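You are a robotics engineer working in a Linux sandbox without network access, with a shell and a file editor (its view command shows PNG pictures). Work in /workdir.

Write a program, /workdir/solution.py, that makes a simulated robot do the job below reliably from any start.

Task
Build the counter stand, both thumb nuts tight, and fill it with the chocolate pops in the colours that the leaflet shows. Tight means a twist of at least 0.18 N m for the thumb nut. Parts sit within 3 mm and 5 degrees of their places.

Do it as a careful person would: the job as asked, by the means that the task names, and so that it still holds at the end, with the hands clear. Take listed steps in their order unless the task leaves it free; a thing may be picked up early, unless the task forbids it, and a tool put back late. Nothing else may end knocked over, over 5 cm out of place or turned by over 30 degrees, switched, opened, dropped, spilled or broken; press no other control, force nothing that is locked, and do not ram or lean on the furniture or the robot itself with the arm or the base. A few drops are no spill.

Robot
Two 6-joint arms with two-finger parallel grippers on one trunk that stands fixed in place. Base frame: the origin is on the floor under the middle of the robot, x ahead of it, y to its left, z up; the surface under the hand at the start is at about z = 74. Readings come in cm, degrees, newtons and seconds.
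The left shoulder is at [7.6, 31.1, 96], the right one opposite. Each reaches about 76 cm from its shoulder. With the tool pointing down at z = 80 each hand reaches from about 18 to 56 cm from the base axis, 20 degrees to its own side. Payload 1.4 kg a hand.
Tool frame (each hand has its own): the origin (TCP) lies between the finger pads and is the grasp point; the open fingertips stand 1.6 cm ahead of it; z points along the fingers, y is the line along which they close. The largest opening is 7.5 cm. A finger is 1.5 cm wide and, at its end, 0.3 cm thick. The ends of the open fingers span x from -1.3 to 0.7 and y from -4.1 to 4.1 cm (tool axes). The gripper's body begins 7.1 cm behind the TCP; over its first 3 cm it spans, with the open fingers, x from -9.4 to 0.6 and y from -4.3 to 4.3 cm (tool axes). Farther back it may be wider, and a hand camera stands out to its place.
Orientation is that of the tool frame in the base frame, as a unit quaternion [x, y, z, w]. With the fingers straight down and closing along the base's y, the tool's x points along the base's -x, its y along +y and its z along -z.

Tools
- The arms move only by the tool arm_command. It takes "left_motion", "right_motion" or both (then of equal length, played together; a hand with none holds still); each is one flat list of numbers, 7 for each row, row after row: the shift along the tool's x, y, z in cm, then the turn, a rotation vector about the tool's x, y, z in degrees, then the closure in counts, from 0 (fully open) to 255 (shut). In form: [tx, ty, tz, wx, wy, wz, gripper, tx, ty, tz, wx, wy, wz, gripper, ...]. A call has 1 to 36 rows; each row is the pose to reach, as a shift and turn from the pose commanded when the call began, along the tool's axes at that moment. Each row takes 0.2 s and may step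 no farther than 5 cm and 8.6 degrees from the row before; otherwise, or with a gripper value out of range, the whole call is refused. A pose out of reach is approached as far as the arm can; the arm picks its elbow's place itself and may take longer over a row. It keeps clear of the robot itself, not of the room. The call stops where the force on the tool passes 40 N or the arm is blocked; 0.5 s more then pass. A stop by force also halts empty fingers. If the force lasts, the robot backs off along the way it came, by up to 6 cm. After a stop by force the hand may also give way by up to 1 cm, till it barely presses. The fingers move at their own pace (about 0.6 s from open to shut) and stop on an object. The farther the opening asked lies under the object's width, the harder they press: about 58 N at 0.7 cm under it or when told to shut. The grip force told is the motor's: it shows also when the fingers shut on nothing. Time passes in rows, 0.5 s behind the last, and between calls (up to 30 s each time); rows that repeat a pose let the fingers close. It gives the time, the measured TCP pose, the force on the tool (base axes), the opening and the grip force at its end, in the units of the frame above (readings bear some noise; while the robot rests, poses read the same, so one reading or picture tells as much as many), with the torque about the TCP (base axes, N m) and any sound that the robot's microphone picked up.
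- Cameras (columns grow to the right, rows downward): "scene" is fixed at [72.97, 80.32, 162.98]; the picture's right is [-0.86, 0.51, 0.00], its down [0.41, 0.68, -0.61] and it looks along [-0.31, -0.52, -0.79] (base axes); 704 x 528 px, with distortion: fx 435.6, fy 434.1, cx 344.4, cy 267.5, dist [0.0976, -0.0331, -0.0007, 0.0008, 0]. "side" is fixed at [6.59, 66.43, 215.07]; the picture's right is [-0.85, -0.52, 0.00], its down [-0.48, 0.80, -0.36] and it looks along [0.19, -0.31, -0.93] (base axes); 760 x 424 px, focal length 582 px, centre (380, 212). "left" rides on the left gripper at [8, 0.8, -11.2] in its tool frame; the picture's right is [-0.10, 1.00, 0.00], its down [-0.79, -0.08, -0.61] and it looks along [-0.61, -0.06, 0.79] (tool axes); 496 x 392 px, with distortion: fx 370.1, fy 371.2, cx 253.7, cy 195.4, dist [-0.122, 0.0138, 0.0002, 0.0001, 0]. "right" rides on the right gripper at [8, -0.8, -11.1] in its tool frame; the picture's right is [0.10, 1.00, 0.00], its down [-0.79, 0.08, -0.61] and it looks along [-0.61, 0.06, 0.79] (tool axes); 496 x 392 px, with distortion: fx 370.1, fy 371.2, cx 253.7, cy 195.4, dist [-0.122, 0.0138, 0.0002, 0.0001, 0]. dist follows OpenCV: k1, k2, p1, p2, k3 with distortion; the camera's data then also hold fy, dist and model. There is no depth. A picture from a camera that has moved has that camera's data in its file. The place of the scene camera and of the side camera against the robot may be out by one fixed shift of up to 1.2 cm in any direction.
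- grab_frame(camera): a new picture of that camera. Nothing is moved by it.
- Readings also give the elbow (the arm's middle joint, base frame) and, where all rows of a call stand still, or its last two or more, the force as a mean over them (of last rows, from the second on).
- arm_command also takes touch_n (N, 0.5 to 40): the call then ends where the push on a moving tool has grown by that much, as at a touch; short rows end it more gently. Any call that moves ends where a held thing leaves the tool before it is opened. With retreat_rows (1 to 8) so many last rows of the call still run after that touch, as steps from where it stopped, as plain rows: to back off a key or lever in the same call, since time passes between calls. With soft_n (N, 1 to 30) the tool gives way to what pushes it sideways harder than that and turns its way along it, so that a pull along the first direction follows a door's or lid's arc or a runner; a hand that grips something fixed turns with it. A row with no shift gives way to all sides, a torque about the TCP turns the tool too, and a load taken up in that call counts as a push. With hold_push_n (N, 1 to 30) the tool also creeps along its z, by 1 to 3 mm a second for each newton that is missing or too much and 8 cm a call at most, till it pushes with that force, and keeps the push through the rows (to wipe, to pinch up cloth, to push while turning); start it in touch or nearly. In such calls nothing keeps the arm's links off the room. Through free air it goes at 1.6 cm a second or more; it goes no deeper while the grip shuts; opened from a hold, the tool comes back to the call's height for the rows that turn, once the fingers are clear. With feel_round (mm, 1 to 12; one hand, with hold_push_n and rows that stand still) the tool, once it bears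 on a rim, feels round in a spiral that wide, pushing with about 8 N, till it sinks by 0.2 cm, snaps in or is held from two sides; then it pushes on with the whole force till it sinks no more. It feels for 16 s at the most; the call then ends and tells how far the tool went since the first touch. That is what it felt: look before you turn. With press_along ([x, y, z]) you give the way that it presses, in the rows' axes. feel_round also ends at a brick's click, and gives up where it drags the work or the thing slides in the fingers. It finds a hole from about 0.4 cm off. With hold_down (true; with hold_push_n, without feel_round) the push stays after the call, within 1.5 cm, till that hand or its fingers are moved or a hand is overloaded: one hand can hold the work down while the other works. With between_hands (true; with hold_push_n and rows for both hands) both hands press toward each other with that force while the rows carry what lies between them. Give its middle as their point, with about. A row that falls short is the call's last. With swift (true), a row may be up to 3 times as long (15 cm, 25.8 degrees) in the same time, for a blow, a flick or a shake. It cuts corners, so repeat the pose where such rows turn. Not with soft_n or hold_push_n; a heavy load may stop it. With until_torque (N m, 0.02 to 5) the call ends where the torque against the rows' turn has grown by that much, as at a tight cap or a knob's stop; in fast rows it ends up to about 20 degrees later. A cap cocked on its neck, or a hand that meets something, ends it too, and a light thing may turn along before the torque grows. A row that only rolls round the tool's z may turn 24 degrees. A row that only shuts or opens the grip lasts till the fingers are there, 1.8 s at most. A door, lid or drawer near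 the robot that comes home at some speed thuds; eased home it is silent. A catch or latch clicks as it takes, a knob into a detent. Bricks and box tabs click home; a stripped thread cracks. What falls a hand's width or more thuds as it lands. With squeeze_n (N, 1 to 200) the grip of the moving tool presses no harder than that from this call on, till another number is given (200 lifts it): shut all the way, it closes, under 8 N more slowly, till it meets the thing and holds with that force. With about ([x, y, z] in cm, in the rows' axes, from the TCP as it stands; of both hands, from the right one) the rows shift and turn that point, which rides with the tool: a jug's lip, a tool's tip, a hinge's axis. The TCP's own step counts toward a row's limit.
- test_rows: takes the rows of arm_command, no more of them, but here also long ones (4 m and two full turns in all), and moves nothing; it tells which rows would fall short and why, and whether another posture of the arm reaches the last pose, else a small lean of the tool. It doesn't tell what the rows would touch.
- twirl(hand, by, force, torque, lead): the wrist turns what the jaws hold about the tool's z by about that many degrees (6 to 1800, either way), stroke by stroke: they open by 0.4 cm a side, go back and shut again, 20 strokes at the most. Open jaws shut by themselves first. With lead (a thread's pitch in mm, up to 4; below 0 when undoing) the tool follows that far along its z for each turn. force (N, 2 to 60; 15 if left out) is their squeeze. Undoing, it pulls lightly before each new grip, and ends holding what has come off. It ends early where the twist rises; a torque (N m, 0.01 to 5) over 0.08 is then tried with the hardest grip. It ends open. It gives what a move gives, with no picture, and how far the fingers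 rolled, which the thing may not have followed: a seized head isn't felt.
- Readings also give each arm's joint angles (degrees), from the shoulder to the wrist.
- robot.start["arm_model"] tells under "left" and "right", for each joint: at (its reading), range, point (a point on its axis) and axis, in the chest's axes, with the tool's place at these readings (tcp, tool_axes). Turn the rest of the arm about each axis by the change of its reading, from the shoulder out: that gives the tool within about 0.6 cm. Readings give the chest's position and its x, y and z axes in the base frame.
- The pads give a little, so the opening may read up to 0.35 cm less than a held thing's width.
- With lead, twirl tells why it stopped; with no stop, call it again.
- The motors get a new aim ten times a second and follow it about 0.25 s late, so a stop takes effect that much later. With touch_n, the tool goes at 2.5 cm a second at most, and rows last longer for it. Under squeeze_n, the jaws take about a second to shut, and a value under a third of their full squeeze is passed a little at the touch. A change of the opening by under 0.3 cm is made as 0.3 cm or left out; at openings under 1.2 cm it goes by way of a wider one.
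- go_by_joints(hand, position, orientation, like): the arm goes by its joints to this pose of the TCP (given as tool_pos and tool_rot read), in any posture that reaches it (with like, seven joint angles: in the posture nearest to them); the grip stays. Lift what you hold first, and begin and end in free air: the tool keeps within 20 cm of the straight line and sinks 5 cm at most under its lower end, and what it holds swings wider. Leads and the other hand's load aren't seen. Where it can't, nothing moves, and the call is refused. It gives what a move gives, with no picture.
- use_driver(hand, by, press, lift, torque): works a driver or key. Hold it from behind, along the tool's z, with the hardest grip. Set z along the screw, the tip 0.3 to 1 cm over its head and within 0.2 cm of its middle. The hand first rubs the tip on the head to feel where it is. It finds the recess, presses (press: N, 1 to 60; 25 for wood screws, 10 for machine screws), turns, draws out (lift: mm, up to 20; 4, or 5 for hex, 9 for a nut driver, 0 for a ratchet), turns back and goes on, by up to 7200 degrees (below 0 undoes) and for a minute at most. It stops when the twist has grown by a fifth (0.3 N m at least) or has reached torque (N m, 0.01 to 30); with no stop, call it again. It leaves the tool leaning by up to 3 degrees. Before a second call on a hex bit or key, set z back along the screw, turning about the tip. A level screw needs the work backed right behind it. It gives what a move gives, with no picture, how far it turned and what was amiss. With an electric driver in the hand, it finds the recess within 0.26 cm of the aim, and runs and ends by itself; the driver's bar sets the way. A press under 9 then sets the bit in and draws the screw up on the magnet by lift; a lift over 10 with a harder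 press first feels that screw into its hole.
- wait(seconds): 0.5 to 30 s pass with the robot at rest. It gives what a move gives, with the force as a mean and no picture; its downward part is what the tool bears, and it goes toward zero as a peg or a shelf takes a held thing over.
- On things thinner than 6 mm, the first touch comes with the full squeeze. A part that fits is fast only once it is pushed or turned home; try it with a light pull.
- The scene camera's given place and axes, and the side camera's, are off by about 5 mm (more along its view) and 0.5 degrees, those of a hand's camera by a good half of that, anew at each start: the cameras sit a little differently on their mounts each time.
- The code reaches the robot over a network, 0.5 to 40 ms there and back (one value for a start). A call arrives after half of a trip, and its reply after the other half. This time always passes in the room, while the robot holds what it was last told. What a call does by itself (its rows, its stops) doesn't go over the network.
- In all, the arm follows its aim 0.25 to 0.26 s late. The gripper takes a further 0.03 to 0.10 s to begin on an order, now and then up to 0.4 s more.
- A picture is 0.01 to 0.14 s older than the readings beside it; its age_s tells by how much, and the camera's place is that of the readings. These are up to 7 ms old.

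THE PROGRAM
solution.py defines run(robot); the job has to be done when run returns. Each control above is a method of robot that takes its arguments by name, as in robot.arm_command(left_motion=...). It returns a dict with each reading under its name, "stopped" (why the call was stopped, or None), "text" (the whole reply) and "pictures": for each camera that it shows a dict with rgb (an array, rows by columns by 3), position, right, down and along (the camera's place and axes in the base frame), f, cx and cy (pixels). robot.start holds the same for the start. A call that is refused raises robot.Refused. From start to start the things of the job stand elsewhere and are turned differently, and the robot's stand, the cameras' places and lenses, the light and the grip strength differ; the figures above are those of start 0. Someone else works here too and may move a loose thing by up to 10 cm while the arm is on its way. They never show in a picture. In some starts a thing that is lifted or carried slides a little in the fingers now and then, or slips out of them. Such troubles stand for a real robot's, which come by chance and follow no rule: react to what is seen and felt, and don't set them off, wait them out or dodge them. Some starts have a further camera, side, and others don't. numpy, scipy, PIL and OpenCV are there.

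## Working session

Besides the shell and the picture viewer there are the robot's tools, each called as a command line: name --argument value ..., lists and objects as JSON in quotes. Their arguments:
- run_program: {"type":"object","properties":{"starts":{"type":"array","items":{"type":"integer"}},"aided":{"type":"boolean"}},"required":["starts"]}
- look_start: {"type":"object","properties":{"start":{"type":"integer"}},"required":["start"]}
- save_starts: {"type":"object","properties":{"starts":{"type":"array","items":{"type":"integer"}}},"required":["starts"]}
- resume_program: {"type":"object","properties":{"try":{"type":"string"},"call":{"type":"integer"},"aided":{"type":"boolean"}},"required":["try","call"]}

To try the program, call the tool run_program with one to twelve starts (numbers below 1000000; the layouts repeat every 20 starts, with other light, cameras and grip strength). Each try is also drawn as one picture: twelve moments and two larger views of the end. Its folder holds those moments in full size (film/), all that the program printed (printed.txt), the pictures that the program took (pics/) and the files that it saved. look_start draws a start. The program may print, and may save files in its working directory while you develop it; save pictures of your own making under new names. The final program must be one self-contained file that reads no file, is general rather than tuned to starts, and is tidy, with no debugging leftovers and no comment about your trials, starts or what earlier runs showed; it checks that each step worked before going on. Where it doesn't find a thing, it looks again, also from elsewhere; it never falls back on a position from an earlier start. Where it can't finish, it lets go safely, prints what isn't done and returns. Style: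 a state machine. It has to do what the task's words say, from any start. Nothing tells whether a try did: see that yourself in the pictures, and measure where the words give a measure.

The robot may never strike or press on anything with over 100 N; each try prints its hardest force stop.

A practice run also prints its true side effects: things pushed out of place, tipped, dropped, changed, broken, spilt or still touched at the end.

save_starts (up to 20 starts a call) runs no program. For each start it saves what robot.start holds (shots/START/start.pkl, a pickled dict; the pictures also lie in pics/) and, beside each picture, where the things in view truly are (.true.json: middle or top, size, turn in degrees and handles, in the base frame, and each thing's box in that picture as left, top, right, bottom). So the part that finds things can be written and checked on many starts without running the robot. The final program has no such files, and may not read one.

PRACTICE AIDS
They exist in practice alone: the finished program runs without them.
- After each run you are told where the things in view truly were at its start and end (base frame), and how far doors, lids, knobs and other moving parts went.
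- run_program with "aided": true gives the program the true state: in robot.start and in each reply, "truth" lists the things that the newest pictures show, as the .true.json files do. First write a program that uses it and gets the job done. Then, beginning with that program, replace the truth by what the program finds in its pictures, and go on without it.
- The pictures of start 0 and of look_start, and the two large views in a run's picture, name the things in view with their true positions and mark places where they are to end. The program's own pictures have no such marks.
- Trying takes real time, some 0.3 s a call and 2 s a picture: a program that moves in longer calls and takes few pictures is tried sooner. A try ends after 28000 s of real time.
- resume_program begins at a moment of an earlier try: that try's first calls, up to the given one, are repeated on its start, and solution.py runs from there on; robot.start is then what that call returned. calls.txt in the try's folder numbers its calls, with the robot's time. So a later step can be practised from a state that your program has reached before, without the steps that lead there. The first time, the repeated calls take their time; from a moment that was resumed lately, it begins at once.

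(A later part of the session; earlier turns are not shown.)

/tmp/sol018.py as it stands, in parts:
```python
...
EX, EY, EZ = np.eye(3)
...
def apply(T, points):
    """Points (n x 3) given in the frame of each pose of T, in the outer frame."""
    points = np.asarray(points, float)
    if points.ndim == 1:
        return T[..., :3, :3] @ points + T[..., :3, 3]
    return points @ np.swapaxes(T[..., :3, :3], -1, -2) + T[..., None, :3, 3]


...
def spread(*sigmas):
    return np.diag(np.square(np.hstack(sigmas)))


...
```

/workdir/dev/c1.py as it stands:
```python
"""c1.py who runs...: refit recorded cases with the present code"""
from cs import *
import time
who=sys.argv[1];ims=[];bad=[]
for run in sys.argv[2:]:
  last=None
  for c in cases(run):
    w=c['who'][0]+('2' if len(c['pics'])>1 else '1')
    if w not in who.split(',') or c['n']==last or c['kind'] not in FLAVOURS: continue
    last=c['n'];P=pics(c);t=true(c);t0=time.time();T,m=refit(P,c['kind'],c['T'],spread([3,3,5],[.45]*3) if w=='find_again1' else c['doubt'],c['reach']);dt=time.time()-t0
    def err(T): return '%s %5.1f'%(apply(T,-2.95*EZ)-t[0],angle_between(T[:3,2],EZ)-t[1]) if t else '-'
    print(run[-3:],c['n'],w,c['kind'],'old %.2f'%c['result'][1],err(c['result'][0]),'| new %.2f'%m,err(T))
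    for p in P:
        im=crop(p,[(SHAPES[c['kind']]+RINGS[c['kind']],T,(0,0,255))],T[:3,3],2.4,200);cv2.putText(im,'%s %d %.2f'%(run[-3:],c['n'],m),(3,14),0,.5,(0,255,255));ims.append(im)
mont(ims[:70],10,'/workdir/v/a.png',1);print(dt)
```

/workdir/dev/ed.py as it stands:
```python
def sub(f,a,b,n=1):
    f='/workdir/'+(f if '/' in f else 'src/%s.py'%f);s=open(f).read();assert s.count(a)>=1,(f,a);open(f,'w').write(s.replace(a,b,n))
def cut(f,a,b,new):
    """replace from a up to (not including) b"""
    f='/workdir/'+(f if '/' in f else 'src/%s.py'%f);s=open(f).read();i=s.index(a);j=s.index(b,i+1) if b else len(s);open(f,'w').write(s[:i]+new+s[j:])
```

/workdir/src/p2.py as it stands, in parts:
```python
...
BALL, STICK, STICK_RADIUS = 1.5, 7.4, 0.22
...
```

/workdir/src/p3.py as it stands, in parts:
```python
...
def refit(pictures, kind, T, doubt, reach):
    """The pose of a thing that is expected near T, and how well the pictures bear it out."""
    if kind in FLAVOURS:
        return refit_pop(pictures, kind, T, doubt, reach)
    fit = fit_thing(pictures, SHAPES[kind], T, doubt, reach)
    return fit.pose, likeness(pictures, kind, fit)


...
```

```bash
cd /workdir/dev; python - <<'E'
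from ed import *
sub('dev/c1.py',"T,m=refit(P,c['kind'],c['T'],spread([3,3,5],[.45]*3) if w=='find_again1' else c['doubt'],c['reach'])","T,m=refit(P,c['kind'],c['T'],*((spread([3,3,5],[.45]*3),22) if w=='find_again1' else (spread([3]*3,[.45,.45,.3]),18) if 'seen' in w else (c['doubt'],c['reach'])))")
sub('dev/c1.py',"'| new %.2f'%m,err(T))","'| new %.2f'%m,err(T),*(['tip',apply(T,-STICK*EZ)-apply(c['T'],-STICK*EZ),t and t[1]] if 'seen' in w else []))")
E
python c1.py seen_at1,seen_at2 018_start121 018_start124 018_start127 018_start123 018_start122 | cut -c1-8,18-33,58-
```

```text
121 140 white old 0.61 [ | new 0.76 [-0.12  0.11  0.01]   0.2 tip [0.01 0.04 0.07] 4
121 553 ruby old 0.68 [0ew 0.67 [0.06 0.08 0.04]   0.9 tip [0.08 0.09 0.09] 2
121 556 ruby old 0.52 [-| new 0.71 [ 0.17 -0.18 -0.03]   3.7 tip [ 0.3  -0.44  0.05] 2
121 801 white old 0.67 [ | new 0.72 [-0.05  0.06 -0.01]  -0.3 tip [-0.02 -0.02  0.05] 5
121 1246 white old 0.68 4 | new 0.69 [-0.05  0.09  0.08]  -0.6 tip [0.06 0.08 0.05] 6
124 363 white old 0.00 [new 0.00 [2.78 5.96 5.62] -70.9 tip [ 0.64  1.1  -0.07] 80
124 366 white old 0.04 [new 0.03 [2.03 5.39 5.64] -76.4 tip [-0.78 -0.11 -0.1 ] 80
124 370 white old 0.05 [new 0.05 [2.77 5.99 6.03] -73.6 tip [0.57 0.91 0.31] 80
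124 373 white old 0.00 [new 0.01 [2.94 5.76 4.88] -76.9 tip [ 0.58  0.48 -0.86] 80
124 494 white old 0.56 [ | new 0.76 [ 0.   -0.02  0.13]   0.1 tip [ 0.02 -0.07  0.11] 6
124 531 milk old 0.33 [-| new 0.67 [-0.06 -0.04 -0.07]   2.0 tip [-0.18  0.04  0.01] 4
124 572 ruby old 0.64 [-| new 0.75 [0.06 0.15 0.18]   3.0 tip [0.21 0.36 0.17] 5
124 619 white old 0.33 [ | new 0.64 [-0.05  0.   -0.02]  -0.0 tip [ 0.04 -0.03  0.05] 5
124 687 milk old 0.00 [ .0 | new 0.00 [  4.71 -10.22   5.7 ] -79.6 tip [-0.03  0.39 -0.05] 80
124 691 milk old 0.00 [ .0 | new 0.00 [  5.13 -10.13   5.68] -78.1 tip [ 0.43  0.37 -0.07] 80
124 694 milk old 0.00 [ .0 | new 0.00 [  4.64 -10.76   5.74] -79.8 tip [-0.09 -0.11 -0.01] 80
124 697 milk old 0.02 [ .0 | new 0.01 [  5.3  -10.5    5.27] -74.1 tip [ 0.91  0.44 -0.46] 80
124 1046 white old 0.59  new 0.65 [ 0.09 -0.01  0.17]   0.5 tip [ 0.16 -0.09  0.15] 6
124 1050 white old 0.62 3 | new 0.66 [-0.01 -0.04  0.15]   0.4 tip [-0.02 -0.12  0.13] 6
124 1054 white old 0.57 3 | new 0.76 [-0.07  0.06  0.12]   0.3 tip [0.04 0.06 0.09] 5
127 521 white old 0.59 [ | new 0.71 [-0.06 -0.05  0.03]   0.8 tip [-0.05 -0.11  0.09] 3
127 561 ruby old 0.61 [0ew 0.75 [-0.05 -0.01  0.07]   0.6 tip [-0.1   0.05  0.12] 0
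127 564 ruby old 0.48 [-| new 0.78 [ 0.11 -0.06  0.04]   1.4 tip [ 0.21 -0.05  0.09] 0
127 605 white old 0.53 [ | new 0.71 [-0.19 -0.05  0.11]   0.3 tip [-0.18 -0.19  0.09] 6
127 977 white old 0.58 [ | new 0.59 [-0.03 -0.17  0.2 ]   1.7 tip [-0.   -0.27  0.27] 4
127 981 white old 0.62 [new 0.73 [-0.19 -0.21  0.03]   2.0 tip [-0.27 -0.32  0.11] 4
127 984 white old 0.55 [ | new 0.74 [-0.09 -0.13 -0.16]   1.8 tip [-0.18 -0.23 -0.08] 4
123 134 white old 0.54 [ | new 0.66 [ 0.05 -0.08  0.04]  -0.2 tip [-0.05 -0.04  0.1 ] 5
123 1283 white old 0.00 7 | new 0.03 [-1.72 -0.61  2.83] -78.0 tip [ 1.04 -0.07 -0.72] 80
123 1286 white old 0.00 2 | new 0.00 [-2.45 -0.55  2.47] -76.5 tip [ 0.61 -0.19 -1.08] 80
123 1289 white old 0.01 0 | new 0.01 [-2.09 -0.35  3.49] -79.5 tip [ 0.82  0.2  -0.06] 80
123 1292 white old 0.00 0 | new 0.01 [-3.31 -1.13  3.73] -69.8 tip [-1.15 -0.75  0.24] 80
123 1471 ruby old 0.66 [new 0.71 [-0.04 -0.02  0.11]   0.4 tip [-0.14 -0.15  0.09] 6
123 1474 ruby old 0.51 [ | new 0.69 [-0.04  0.03  0.03]   0.1 tip [-0.11 -0.08  0.  ] 6
123 1482 white old 0.47 2 | new 0.66 [ 0.11 -0.26  0.11]  -2.8 tip [ 0.16 -0.42  0.16] 5
123 1486 white old 0.55 7 | new 0.67 [-0.06 -0.04  0.05]   0.8 tip [-0.17  0.03  0.12] 5
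122 601 milk old 0.43 [-| new 0.72 [-0.06 -0.06  0.05]  -0.0 tip [-0.14 -0.03  0.11] 3
122 660 ruby old 0.61 [-| new 0.76 [-0.17  0.02  0.09]   1.2 tip [-0.18  0.    0.15] 3
122 705 white old 0.02 [new 0.01 [7.89 0.68 5.14] -88.6 tip [-1.64  0.42  0.43] 97
122 708 white old 0.00 [new 0.01 [8.55 0.45 4.82] -95.8 tip [-0.36 -0.03  0.07] 97
122 711 white old 0.00 [new 0.00 [9.09 0.51 4.78] -96.8 tip [0.17 0.11 0.03] 97
122 714 white old 0.00 [new 0.00 [8.91 0.39 4.75] -97.0 tip [0. 0. 0.] 97
122 820 white old 0.58 [ | new 0.68 [-0.14  0.    0.04]   0.3 tip [-0.03  0.07  0.1 ] 3
0.24436618
```

```bash
cd /workdir; ls; wc src/*.py; ls dev; cat dev/build.sh; ls runs 2>/dev/null | tail -20
```

```text
__pycache__
dev
pics
runs
shots
solution.py
src
start0
v
   289   1531  11583 src/p1.py
   395   2812  20828 src/p2.py
   291   2053  15832 src/p3.py
   351   2111  16923 src/p4.py
   178   1243   9789 src/p5.py
   251   1588  14418 src/p6.py
   315   1943  16522 src/p7.py
   199    996   9286 src/p8.py
  2269  14277 115181 total
a1.py
a2.py
a3.py
a4.py
a5.py
a6.py
a7.py
a8.py
a9.py
build.sh
c1.py
cal.pkl
cam0.py
col.py
cs.py
dbg.py
e1.py
e2.py
ed.py
err1.py
err2.py
fake.py
fit0.py
geo1.py
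geo2.py
grip1.py
grip2.py
kin.py
l1.py
l2.py
l3.py
l4.py
l5.py
l6.py
l7.py
l8.py
lg.py
lib.py
m1.py
m10.py
m2.py
m3.py
m4.py
m5.py
m6.py
m7.py
m8.py
m9.py
mont.py
pl.py
plat.py
replay.py
rp.py
show.py
solution_.py
sv.py
t1.py
t2.py
t3.py
t4.py
t5.py
t6.py
truth.py
x1.py
x10.py
x11.py
x2.py
x3.py
x4.py
x5.py
x6.py
x7.py
x8.py
x9.py
xlib.py
zo.py
zoom.py
#!/bin/bash
cd /workdir; cat src/p[0-9].py > solution.py
for f in "$@"; do cat dev/$f.py >> solution.py; done
python -m py_compile solution.py && wc -l solution.py
010_start111
011_start111
012_start100
012_start101
012_start102
012_start103
013_start100
013_start101
013_start102
013_start103
014_start101
015_start101
016_start101
017_start101
018_start121
018_start122
018_start123
018_start124
018_start125
018_start127
```

```bash
cd /workdir; cat src/p7.py
```

```text
# ------------------------------------------------------------------------------------- handling

SQUEEZE = {'pillar': 25, 'nut': 40, 'shelf': 40, 'stick': 30, **dict.fromkeys(FLAVOURS, 5)}
LEAD = np.array([1, 1, 1, 0.4, 0.4, 0])

# A nut drops onto its rod to LEAD_IN above its seat and turns about THREAD degrees from there.
# The twist that the wrist reads (N m) includes up to 0.1 of its own friction.
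LEAD_IN, THREAD, SNUG, TIGHT = 0.7, 2000, 0.15, 0.34
FINGERTIPS = vec(0, [-1.5, 1.5], 1.2)

# The points of a thing, in its own frame, that have to find a rod or a socket.
PROBES = {'pillar': vec(0, 0, [-PILLAR_HEIGHT / 2]), 'nut': vec(0, 0, [-NUT_HEIGHT / 2]),
          'shelf': vec(0, [ROD_Y, -ROD_Y], -SHELF_THICK / 2), **dict.fromkeys(FLAVOURS, vec(0, 0, [-STICK]))}


class Hold:
    """A thing in a hand: its pose in the tool's frame, its width there, the opening, and where it came from."""

    def __init__(self, hand, kind, grip, width, gap, origin):
        self.hand, self.kind, self.grip, self.width, self.gap, self.origin = hand, kind, grip, width, gap, origin


class Hands:
    """Taking things and putting them."""

    def __init__(self, rig, scene, planner):
        self.rig, self.scene, self.planner = rig, scene, planner
        self.hold = None

    def own_picture(self, hand):
        """A picture that tells where things are against the hand itself."""
        picture = self.rig.picture(hand)
        picture.doubt = Calibration.SCATTER
        return picture

    def find_again(self, hand, thing):
        """Corrects the pose of a loose thing that lies before the hand."""
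        turn = [3, 3, 5] if thing.kind in FLAVOURS else [0.7, 0.7, 2]
        seen, merit = refit([self.own_picture(hand)], thing.kind, thing.pose, spread(turn, [0.5, 0.5, 0.15]), 22)
        if merit < 0.35:
            raise Setback('the %s is not where it was' % thing.kind)
        thing.pose = seen

    def pick(self, thing, plan):
        rig, scene, hand, expected = self.rig, self.scene, plan.hand, thing.pose
        tool = expected @ inv(plan.grip)
        rig.set_gap(hand, plan.width + SPARE_GAP)
        rig.travel(hand, rig.posture(hand, tool @ pose(p=-BACK_OFF * EZ)), scene.solids(), 0.8)
        self.find_again(hand, thing)
        twist = twist_to(expected, thing.pose)
        tool = shifted(turned(tool, twist[:3] * EZ, expected[:3, 3]), twist[3:])
        rig.resync(hand)
        rig.slide(hand, tool, 0.3)
        rig.settle(hand, tool, FINGERTIPS, 0.12, 3)
        gap = rig.set_gap(hand, 0, SQUEEZE[thing.kind if plan.width > 1 else 'stick'])
        if abs(gap - plan.width + 0.1) > 0.3:
            raise Setback('the fingers did not close on the %s' % thing.kind)
        grip = inv(rig.tool(hand)) @ thing.pose
        grip[1, 3] = plan.grip[1, 3]
        self.hold = Hold(hand, thing.kind, grip, plan.width, gap, thing.pose)
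        scene.loose.remove(thing)
        rig.load[hand] = place_spheres(grip, spheres_of(thing.kind))
        self.withdraw(hand, 3)
        self.measure_in_hand()

    def withdraw(self, hand, least=0):
        """Draws a hand out from among the things until there is room round it; straight up if it holds one."""
        rig, tool = self.rig, self.rig.tool(hand)
        ways = EZ[None] if len(rig.load[hand]) else unit([-tool[:3, 2], EZ - tool[:3, 2], EZ])
        lengths = np.arange(0, 11, 0.5)
        poses = shifted(tool, ways[:, None] * lengths[:, None])
        q, margin = rig.calibration.joints(hand, poses)
        room = np.minimum(rig.room(hand, q, self.scene.solids()), 1) + 0.05 * np.minimum(margin, 0)
        way = room[:, :10].mean(1).argmax()
        end = np.argmax(np.where(lengths < least, -np.inf, room[way] - 0.03 * lengths))
        if end:
            rig.slide(hand, poses[way, end], 0.25)

    def holding(self):
        """Whether the thing is still in the hand; forgets it if not."""
        hold = self.hold
        if hold and abs(self.rig.gap(hold.hand) - hold.gap) > min(0.45, hold.gap / 2):
            self.hold, self.rig.load[hold.hand] = None, NO_LOAD
        return self.hold is not None

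    def check_hold(self):
        kind = self.hold.kind
        if not self.holding():
            raise Setback('the %s left the hand' % kind)

    def measure_in_hand(self):
        self.measure([self.own_picture(self.hold.hand)])

    def measure(self, pictures):
        """Sees how the thing sits in the hand, and looks farther afield if it seems to have slid."""
        self.check_hold()
        rig, hold = self.rig, self.hold
        tool, best = rig.tool(hold.hand), (None, 0)
        axes = np.kron(np.eye(2), tool[:3, :3])
        doubt = axes @ spread([4, 6, 4] if hold.kind in FLAVOURS else [1.5, 3, 1.5], [0.3, 0.12, 0.3]) @ axes.T
        for scale in (1, 2.2):
            if best[1] < 0.45:
                seen, merit = refit(pictures, hold.kind, tool @ hold.grip, scale ** 2 * doubt, 14 * scale)
                best = (seen, merit) if merit > 1.2 * best[1] else best
        if best[1] < 0.2:
            raise Setback('the %s is not seen in the hand' % hold.kind)
        hold.grip = inv(tool) @ best[0]
        rig.load[hold.hand] = place_spheres(hold.grip, spheres_of(hold.kind))

    def plan_put(self, place):
        hold = self.hold
        return self.planner.puts(hold.hand, hold.grip[None], np.array([hold.width]), np.zeros(1), place, self.scene.solids())

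    def station_watcher(self):
        """Brings the free hand's camera to where it sees the held thing from the side, and the stand."""
        rig, scene, hold = self.rig, self.scene, self.hold
        hand, T = OTHER[hold.hand], rig.tool(hold.hand) @ hold.grip
        probes = apply(T, PROBES[hold.kind])
        focus = np.vstack([probes, probes - EZ * 1.2, probes + EZ * 1.2, T[:3, 3] + 1.6 * EZ])
        rim = apply(scene.stand, grid([-7.5, 7.5], np.linspace(-15.5, 15.5, 6), [BASE_TOP]))
        postures, cameras = rig.viewpoints(hand, (2 * focus.mean(0) + rim.mean(0)) / 3, 22, 55, 15)
        eyes, arm = cameras[:, :3, 3], rig.spheres(hold.hand, load=NO_LOAD)
        shown = [scene.share_in_view(hand, cameras, points) & ~hidden(eyes[:, None], points, arm) for points in (focus, rim)]
        lines = eyes - probes.mean(0)
        own = unit(rig.calibration.camera(hold.hand, rig.q(hold.hand))[:3, 3] - probes.mean(0))
        merits = (80 * (shown[0] & in_sight(eyes, focus, scene.solids(), 0)).mean(1) + 30 * shown[1].mean(1)
                  + 25 * norm(np.cross(unit(lines), own)) - 15 * np.abs(unit(lines)[:, 2] - 0.5) - 0.7 * norm(lines)
                  - 1.5 * effort(rig.q(hand), postures))
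        scene.go_to_best(hand, postures, merits, scene.unexplored() + rig.arm_solids(hold.hand, 3))

    def look_at_work(self, hand):
        """Pictures from the watching hand and the working hand."""
        held = [Thing(self.hold.kind, self.rig.tool(hand) @ self.hold.grip)] if self.hold else []
        pictures = self.scene.update([self.scene.look(h, held) for h in (OTHER[hand], hand)])
        if all(p.on_stand is None for p in pictures):
            raise Setback('the stand is not where it was')
        return pictures

    def above(self, seat, height):
        """The tool pose that holds the thing so high above a seat given in the stand's frame."""
        return shifted(self.scene.stand @ seat, height * EZ) @ inv(self.hold.grip)

    def bring(self, place):
        """Carries the thing over its place. Gives the place in the stand's frame, with the spin chosen."""
        rig, scene, hand = self.rig, self.scene, self.hold.hand
        plan = self.plan_put(place)
        if plan is None:
            raise Setback('the %s cannot be put from this grip' % self.hold.kind)
        seat = inv(scene.stand) @ plan.target
        if rig.gap(OTHER[hand]) > 1:
            rig.set_gap(OTHER[hand], SHUT)
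        rig.travel(hand, rig.posture(hand, self.above(seat, place.entry + HOVER + 0.4)), scene.solids(), 0.6)
        self.station_watcher()
        return seat

    def line_up(self, seat, height):
        """Holds the thing true above its seat, as two cameras see it."""
        rig, hold = self.rig, self.hold
        for _ in range(4):
            self.measure(self.look_at_work(hold.hand))
            tool, probes = self.above(seat, height), apply(hold.grip, PROBES[hold.kind])
            twist = twist_to(rig.tool(hold.hand), tool)
            if norm(twist[:3]) < 2.5 and norm(twist[3:] * [1, 1, 0.5]) < 0.6:
                return
            rig.settle(hold.hand, tool, probes, 0.2, 2)

    def miss(self, goal):
        """The twist that is wanting to a goal, its shift taken halfway between the hand and the held thing's end."""
        now, probes = self.rig.tool(self.hold.hand), apply(self.hold.grip, PROBES[self.hold.kind])
        error = twist_to(now, goal)
        error[3:] = 0.5 * error[3:] + 0.5 * (apply(goal, probes) - apply(now, probes)).mean(0)
        return error

    def lower(self, goal, mouth, run_up=0.6):
        """Sinks the tool on the upright line to a goal, slowest about the height of the mouth.

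        Ends there or where the tool is held up, and gives the height that is left.
        """
        rig, hand, trail = self.rig, self.hold.hand, []
        lead = np.clip(twist_to(rig.tool(hand), rig.aimed(hand)), -LEAD, LEAD)
        while True:
            self.check_hold()
            height, level = (T[2, 3] - goal[2, 3] for T in (rig.tool(hand), rig.aimed(hand)))
            trail.append((level, height))
            earlier = [then for aim, then in trail if level + 0.7 < aim <= trail[0][0] - run_up]
            if height < -0.15 or height - level > 1.5 or earlier and earlier[-1] - height < 0.2:
                return height
            lead = np.clip(lead + 0.6 * self.miss(goal) * (len(trail) > 1), -LEAD, LEAD)
            step = np.clip(0.5 * min(abs(level - mouth), max(level, 0)), 0.25, 1.0)
            rig.slide(hand, shifted(twisted(goal, lead), (level - step) * EZ), 0.3)

    def rub(self, goal):
        """Draws the held thing to and fro, star-wise, over the rod that holds it up. Tells whether it sank."""
        rig, hand = self.rig, self.hold.hand
        centre, top, misses = rig.aimed(hand), rig.tool(hand)[2, 3], [np.zeros(3)]
        for turn, reach in enumerate(np.linspace(0.3, 0.65, 14)):
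            rig.slide(hand, shifted(centre, reach * heading(165 * turn)), 0.07)
            self.check_hold()
            if rig.tool(hand)[2, 3] < top - 0.25:
                return True
            misses.append(self.miss(goal)[3:] * [1, 1, 0])
            centre = shifted(centre, 0.2 * (misses[-1] + misses[-2]))
        return False

    def let_go(self):
        rig, hold = self.rig, self.hold
        now, aim = rig.tool(hold.hand), rig.aimed(hold.hand)
        rig.slide(hold.hand, shifted(now, max(aim[2, 3] - now[2, 3], -0.15) * EZ))
        rig.set_gap(hold.hand, hold.width + RELEASE_GAP)
        self.hold, rig.load[hold.hand] = None, NO_LOAD
        rig.slide(hold.hand, rig.tool(hold.hand) @ pose(p=-3.4 * EZ), 0.3)

    def insert(self, place):
        """Brings the held thing onto its rod or into its socket. Gives its seat in the stand's frame."""
        rig, hold = self.rig, self.hold
        seat = shifted(self.bring(place), LEAD_IN * (hold.kind == 'nut') * EZ)
        mouth, near = place.entry - LEAD_IN * (hold.kind == 'nut'), 0.22 if hold.kind == 'nut' else 0.35
        for attempt in range(5):
            self.line_up(seat, mouth + HOVER)
            goal = shifted(self.above(seat, 0), 0.15 * heading(120 * attempt) * (attempt > 1))
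            rig.resync(hold.hand)
            left = self.lower(goal, mouth)
            while left > near and hold.kind not in FLAVOURS and self.rub(goal):
                left = self.lower(goal, mouth, 0)
            self.scene.calibration.new_place(0.15)
            if left < near:
                return seat
            rig.slide(hold.hand, shifted(goal, (mouth + HOVER + 0.4) * EZ), 0.2)
        raise Setback('the %s did not go in' % hold.kind)

    def set_down(self, place):
        """Sets the held thing down on the table."""
        rig, scene, hold = self.rig, self.scene, self.hold
        plan = self.plan_put(place)
        if plan is None:
            raise Setback('the %s cannot be set down from this grip' % hold.kind)
        rig.travel(hold.hand, rig.posture(hold.hand, shifted(plan.target @ inv(hold.grip), 2.5 * EZ)), scene.solids(), 0.6)
        self.measure_in_hand()
        rig.resync(hold.hand)
        self.lower(plan.target @ inv(hold.grip), 0)
        thing = Thing(hold.kind, plan.target)
        scene.loose.append(thing)
        self.let_go()
        self.find_again(hold.hand, thing)

    def nut_height(self, hand, slot):
        """How high the hand's camera sees a nut above its seat."""
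        scene, nut = self.scene, self.scene.mounted[slot]
        scene.calibration.new_place(0.2)
        picture = scene.look(hand)
        seen, merit = refit([picture], 'nut', scene.stand @ nut.pose, spread([1] * 3, [0.06, 0.06, 0.25]), 14)
        if merit < 0.2:
            raise Setback('the nut is not seen on its rod')
        nut.pose = pose(p=[slot.x, slot.y, seen[2, 3] - TABLE])
        return nut.point[2] - slot.z

    def wind(self, hand, first, centre, span, press):
        """One stroke on a nut, in small steps once it is snug. Tells whether the nut came tight."""
        rig, angle, twists = self.rig, 0, [0]
        rig.settle(hand, first, FINGERTIPS, 0.15, 2)
        if abs(rig.set_gap(hand, 0, SQUEEZE['nut']) - NUT_WIDTH) > 0.3:
            raise Setback('the fingers did not close on the nut')
        while angle < span - 1 and min(twists[-2:]) < TIGHT:
            arc = np.linspace(angle, min(angle + (2.5 if twists[-1] > SNUG else 75), span), 15)[1:]
            whole = rig.trace(hand, shifted(turned(first, vec(0, 0, -arc), centre), -press * EZ), 0.8, until_torque=SNUG)
            reached = (bearing(first[:3, 1]) - bearing(rig.tool(hand)[:3, 1]) + 30) % 360 - 30
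            angle = arc[-1] if whole else max(reached, angle + 0.5)
            twists.append(rig.twist(hand))
            if rig.gap(hand) < NUT_WIDTH - 0.35:
                raise Setback('the fingers slid off the nut')
        rig.slide(hand, shifted(rig.tool(hand), 0.3 * EZ))
        rig.set_gap(hand, NUT_WIDTH + STROKE_GAP)
        return min(twists[-2:]) >= TIGHT

    def screw(self, slot):
        """Runs a nut down its rod, stroke by stroke, until it is tight."""
        rig, scene, seat = self.rig, self.scene, np.array(slot[1:4])
        hand, first, span = self.planner.stroke(apply(scene.stand, seat), scene.solids(but=slot))
        first, height = inv(scene.stand) @ first, LEAD_IN
        rig.park(OTHER[hand], scene.solids())
        rig.set_gap(hand, NUT_WIDTH + STROKE_GAP)
        rig.travel(hand, rig.posture(hand, scene.stand @ first @ pose(p=-BACK_OFF * EZ)), scene.solids(), 0.8)
        self.nut_height(hand, slot)
        rig.resync(hand)
        rig.slide(hand, scene.stand @ shifted(first, (height + 0.3) * EZ), 0.3)
        for _ in range(int(1.7 * THREAD / span) + 1):
            height = np.clip((height - LEAD_IN * span / THREAD + self.nut_height(hand, slot)) / 2, 0, LEAD_IN)
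            start = shifted(first, height * EZ)
            if self.wind(hand, scene.stand @ start, apply(scene.stand, seat), span, 0.4 * height):
                break
            back = shifted(turned(start, vec(0, 0, np.linspace(-span, 0, 45)[1:]), seat), 0.3 * EZ)
            if not rig.trace(hand, scene.stand @ back, 1.0, until_torque=0.25):
                raise Setback('the open fingers caught on something')
        else:
            raise Setback('the nut does not come tight')
        rig.slide(hand, rig.tool(hand) @ pose(p=-3.4 * EZ), 0.3)
        if self.nut_height(hand, slot) > 0.35:
            raise Setback('the nut is stuck above the shelf')

    def free(self):
        """After a setback: opens fingers that have caught something by chance, and draws both hands back."""
        rig = self.rig
        for hand in HANDS:
            if rig.grip[hand] == closure(0) and not (self.holding() and self.hold.hand == hand):
                rig.set_gap(hand, rig.gap(hand) + RELEASE_GAP)
            self.withdraw(hand)

    def give_up(self):
        """Lowers a thing that is still held onto whatever is under it, and lets it go."""
        if self.holding():
            tool = self.rig.tool(self.hold.hand)
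            self.lower(shifted(tool, (TABLE - tool[2, 3]) * EZ), 0)
            self.let_go()
```

```bash
cd /workdir; cat src/p8.py
```

```text
# ---------------------------------------------------------------------------------- the machine

# A place on the stand: the kind that belongs there, its middle, and how deep it goes on or in.
Slot = namedtuple('Slot', 'kind x y z entry')
RODS = (ROD_Y, -ROD_Y)
FRAME = ([Slot('pillar', ROW_X, y, BASE_TOP + PILLAR_HEIGHT / 2, ROD_TOP - BASE_TOP) for y in RODS]
         + [Slot('shelf', ROW_X, 0, SHELF_TOP - SHELF_THICK / 2, ROD_TOP - SHELF_TOP + SHELF_THICK)]
         + [Slot('nut', ROW_X, y, SHELF_TOP + NUT_HEIGHT / 2, ROD_TOP - SHELF_TOP) for y in RODS])
SOCKETS = [(ROW_X, y, SHELF_TOP + STICK) for y in SHELF_ROW] + [(-ROW_X, y, BASE_TOP + STICK) for y in BASE_ROW]


PATIENCE = 6


class Job:
    """The state machine. Each state is a method that gives the next one; a setback leads to recover."""

    def __init__(self, robot):
        self.rig = Rig(robot)
        self.scene, self.planner = Scene(self.rig), Planner(self.rig)
        self.hands = Hands(self.rig, self.scene, self.planner)
        self.slots, self.done, self.endangered, self.setbacks = [], set(), [], Counter()
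        self.slot, self.thing, self.plan, self.resting = None, None, None, None

    def run(self, state):
        while state:
            try:
                state = state()
            except (Setback, self.rig.robot.Refused) as trouble:
                print('%s: %s' % (state.__name__, trouble))
                self.setbacks[self.slot] += 1
                state = self.recover if self.setbacks[self.slot] < PATIENCE + 4 else self.finish

    def place(self, slot):
        spins = np.array([0, 180.0]) if slot.kind == 'shelf' else ANY_SPIN
        return Place(self.scene.stand @ pose(p=slot[1:4]), slot.entry, spins)

    def finished_stand(self):
        return [solid for slot in self.slots for solid in solids_of(slot.kind, self.place(slot).pose)]

    def seen_at(self, slot, seat, pictures):
        """The thing that the pictures show at a slot, in the stand's frame, and whether it sits there well."""
        stand = self.scene.stand
        seen, merit = refit(pictures, slot.kind, stand @ seat, spread([2] * 3, [0.3] * 3), 10)
        thing = Thing(slot.kind, inv(stand) @ seen, merit)
        miss = (apply(thing.pose, PROBES[slot.kind]) - apply(seat, PROBES[slot.kind])) * [0.7, 0.7, 1]
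        return thing, merit > 0.15 and norm(miss).max() < 0.5 and angle_between(thing.pose[:3, 2], EZ) < 9

    def confirm(self, slot, seat, pictures):
        """Makes sure that a thing sits at its slot, with closer looks where the pictures leave doubt."""
        scene = self.scene
        scene.mounted[slot] = Thing(slot.kind, seat)
        for _ in range(4):
            if pictures and self.seen_at(slot, seat, pictures[-2:])[1]:
                return
            points = place_spheres(scene.stand @ seat, spheres_of(slot.kind))[:, :3]
            pictures = pictures + [scene.close_look(points, 20, scene.solids(slot), earlier=pictures)]
        del scene.mounted[slot]
        self.done.discard(slot)
        raise Setback('the %s does not sit in its place' % slot.kind)

    # ---- the states

    def start(self):
        for hand in HANDS:
            self.scene.measure_fingers(hand)
        self.scene.find_stand()
        for hand in HANDS:
            self.scene.calibrate(hand)
        return self.survey

    def survey(self):
        scene = self.scene
        scene.sweep(scene.cells())
        scene.take_stock()
        if not self.slots:
            pops = [Slot(flavour, *at, SOCKET) for flavour, at in zip(scene.read_leaflet(), SOCKETS)]
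            far = {slot: min(norm(self.place(slot).pose[:3, 3] - shoulder(hand)) for hand in HANDS) for slot in pops}
            self.slots = FRAME + sorted(pops, key=lambda slot: (-slot.x * scene.stand[0, 0], -far[slot]))
        fixed = solids_of('base', scene.stand) + [s for thing in scene.fixtures for s in thing.solids] + self.finished_stand()
        self.endangered = [thing for thing in scene.loose if thing.kind in FLAVOURS + ('nut',)
                           and not self.planner.can_take(thing, fixed)]
        return self.choose

    def choose(self):
        scene, planner = self.scene, self.planner
        waiting = [slot for slot in self.slots if slot not in self.done and (slot in FRAME or self.setbacks[slot] < PATIENCE)]
        if not waiting or self.setbacks[waiting[0]] >= PATIENCE:
            return self.check
        self.slot = slot = waiting[0]
        if slot in scene.mounted:
            return self.screw
        for thing in self.endangered:
            if thing in scene.loose and self.plan_relay(thing, [s for s in self.slots if s.kind == thing.kind][-1]):
                return self.pick
        things = [thing for thing in scene.loose if thing.kind == slot.kind]
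        if not things:
            raise Setback('no %s was found' % slot.kind)
        plans = [(planner.direct(thing, self.place(slot), scene.solids(thing)), thing) for thing in things]
        if any(plan for plan, _ in plans):
            self.plan, self.thing = max((pair for pair in plans if pair[0]), key=lambda pair: pair[0].merit)
            self.resting = None
            return self.pick
        if any(self.plan_relay(thing, slot) for thing in things):
            return self.pick
        raise Setback('no %s can be taken' % slot.kind)

    def plan_relay(self, thing, slot):
        solids = self.scene.solids(thing)
        holds = {hand: self.planner.takes(hand, thing, solids) for hand in HANDS}
        self.plan = self.planner.relay(holds, thing.kind, self.place(slot), self.scene.spots, solids, self.finished_stand())
        if self.plan:
            self.thing, self.resting = thing, Place(self.plan.target, 0.5, ANY_SPIN)
        return self.plan

    def pick(self):
        self.hands.pick(self.thing, self.plan)
        return self.set_down if self.resting else self.put

    def set_down(self):
        self.hands.set_down(self.resting)
        return self.choose

    def put(self):
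        hands, slot, hand = self.hands, self.slot, self.hands.hold.hand
        if hands.plan_put(self.place(slot)) is None:
            return self.put_aside
        seat = hands.insert(self.place(slot))
        hands.let_go()
        self.scene.mounted[slot] = Thing(slot.kind, seat)
        self.confirm(slot, seat, hands.look_at_work(hand))
        if slot.kind != 'nut':
            self.done.add(slot)
        return self.choose

    def put_aside(self):
        """Chooses where to set the held thing down, so as to take it anew."""
        scene, hold = self.scene, self.hands.hold
        holds = {hold.hand: (hold.grip[None], np.array([hold.width]), np.zeros(1))}
        plan = self.planner.relay(holds, hold.kind, self.place(self.slot), scene.spots, scene.solids(), self.finished_stand())
        self.resting = Place(plan.target, 0.5, ANY_SPIN) if plan else Place(hold.origin, 0.5, np.zeros(1))
        return self.set_down

    def screw(self):
        self.hands.screw(self.slot)
        self.done.add(self.slot)
        return self.choose

    def recover(self):
        """Draws back, finds the stand again, and goes on with what is held or looks over the table anew."""
        scene, hands = self.scene, self.hands
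        hands.free()
        if not self.slots and len(scene.calibration.sights) < 12:
            return self.start
        idle = [hand for hand in HANDS if not len(self.rig.load[hand])]
        for hand in idle:
            self.rig.set_gap(hand, SHUT)
        scene.calibration.new_place(4)
        scene.find_stand(idle)
        if hands.hold:
            return self.put_aside if self.resting or self.setbacks[self.slot] % 2 == 0 else self.put
        if self.slot in scene.mounted and self.slot not in self.done:
            self.confirm(self.slot, scene.mounted[self.slot].pose, [])
            if self.slot.kind != 'nut':
                self.done.add(self.slot)
            return self.choose
        scene.pictures = []
        return self.survey

    def check(self):
        """Looks over the finished stand."""
        scene, pictures = self.scene, []
        shown = [slot for slot in self.slots if slot in self.done and slot.kind != 'pillar']
        for hand in HANDS:
            self.rig.set_gap(hand, SHUT)
        for _ in range(2 * bool(shown)):
            points = apply(scene.stand, [slot[1:4] for slot in shown])
            pictures.append(scene.close_look(points + 2 * EZ, 28, [], earlier=pictures))
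        for self.slot in shown:
            self.confirm(self.slot, scene.mounted[self.slot].pose, pictures)
        return self.finish

    def finish(self):
        """Lets go, takes the arms away and tells what is not done."""
        hands = self.hands
        for step in (hands.free, hands.give_up, *[partial(self.rig.park, hand, self.scene.unexplored()) for hand in HANDS]):
            try:
                step()
            except (Setback, self.rig.robot.Refused) as trouble:
                print('finish: %s' % trouble)
        left = ['%s at y = %+.0f cm' % (slot.kind, slot.y) for slot in self.slots if slot not in self.done]
        print('Not done: ' + (', '.join(left) or 'the whole job') if left or not self.slots else 'The stand is built and filled.')


def run(robot):
    job = Job(robot)
    job.run(job.start)
```

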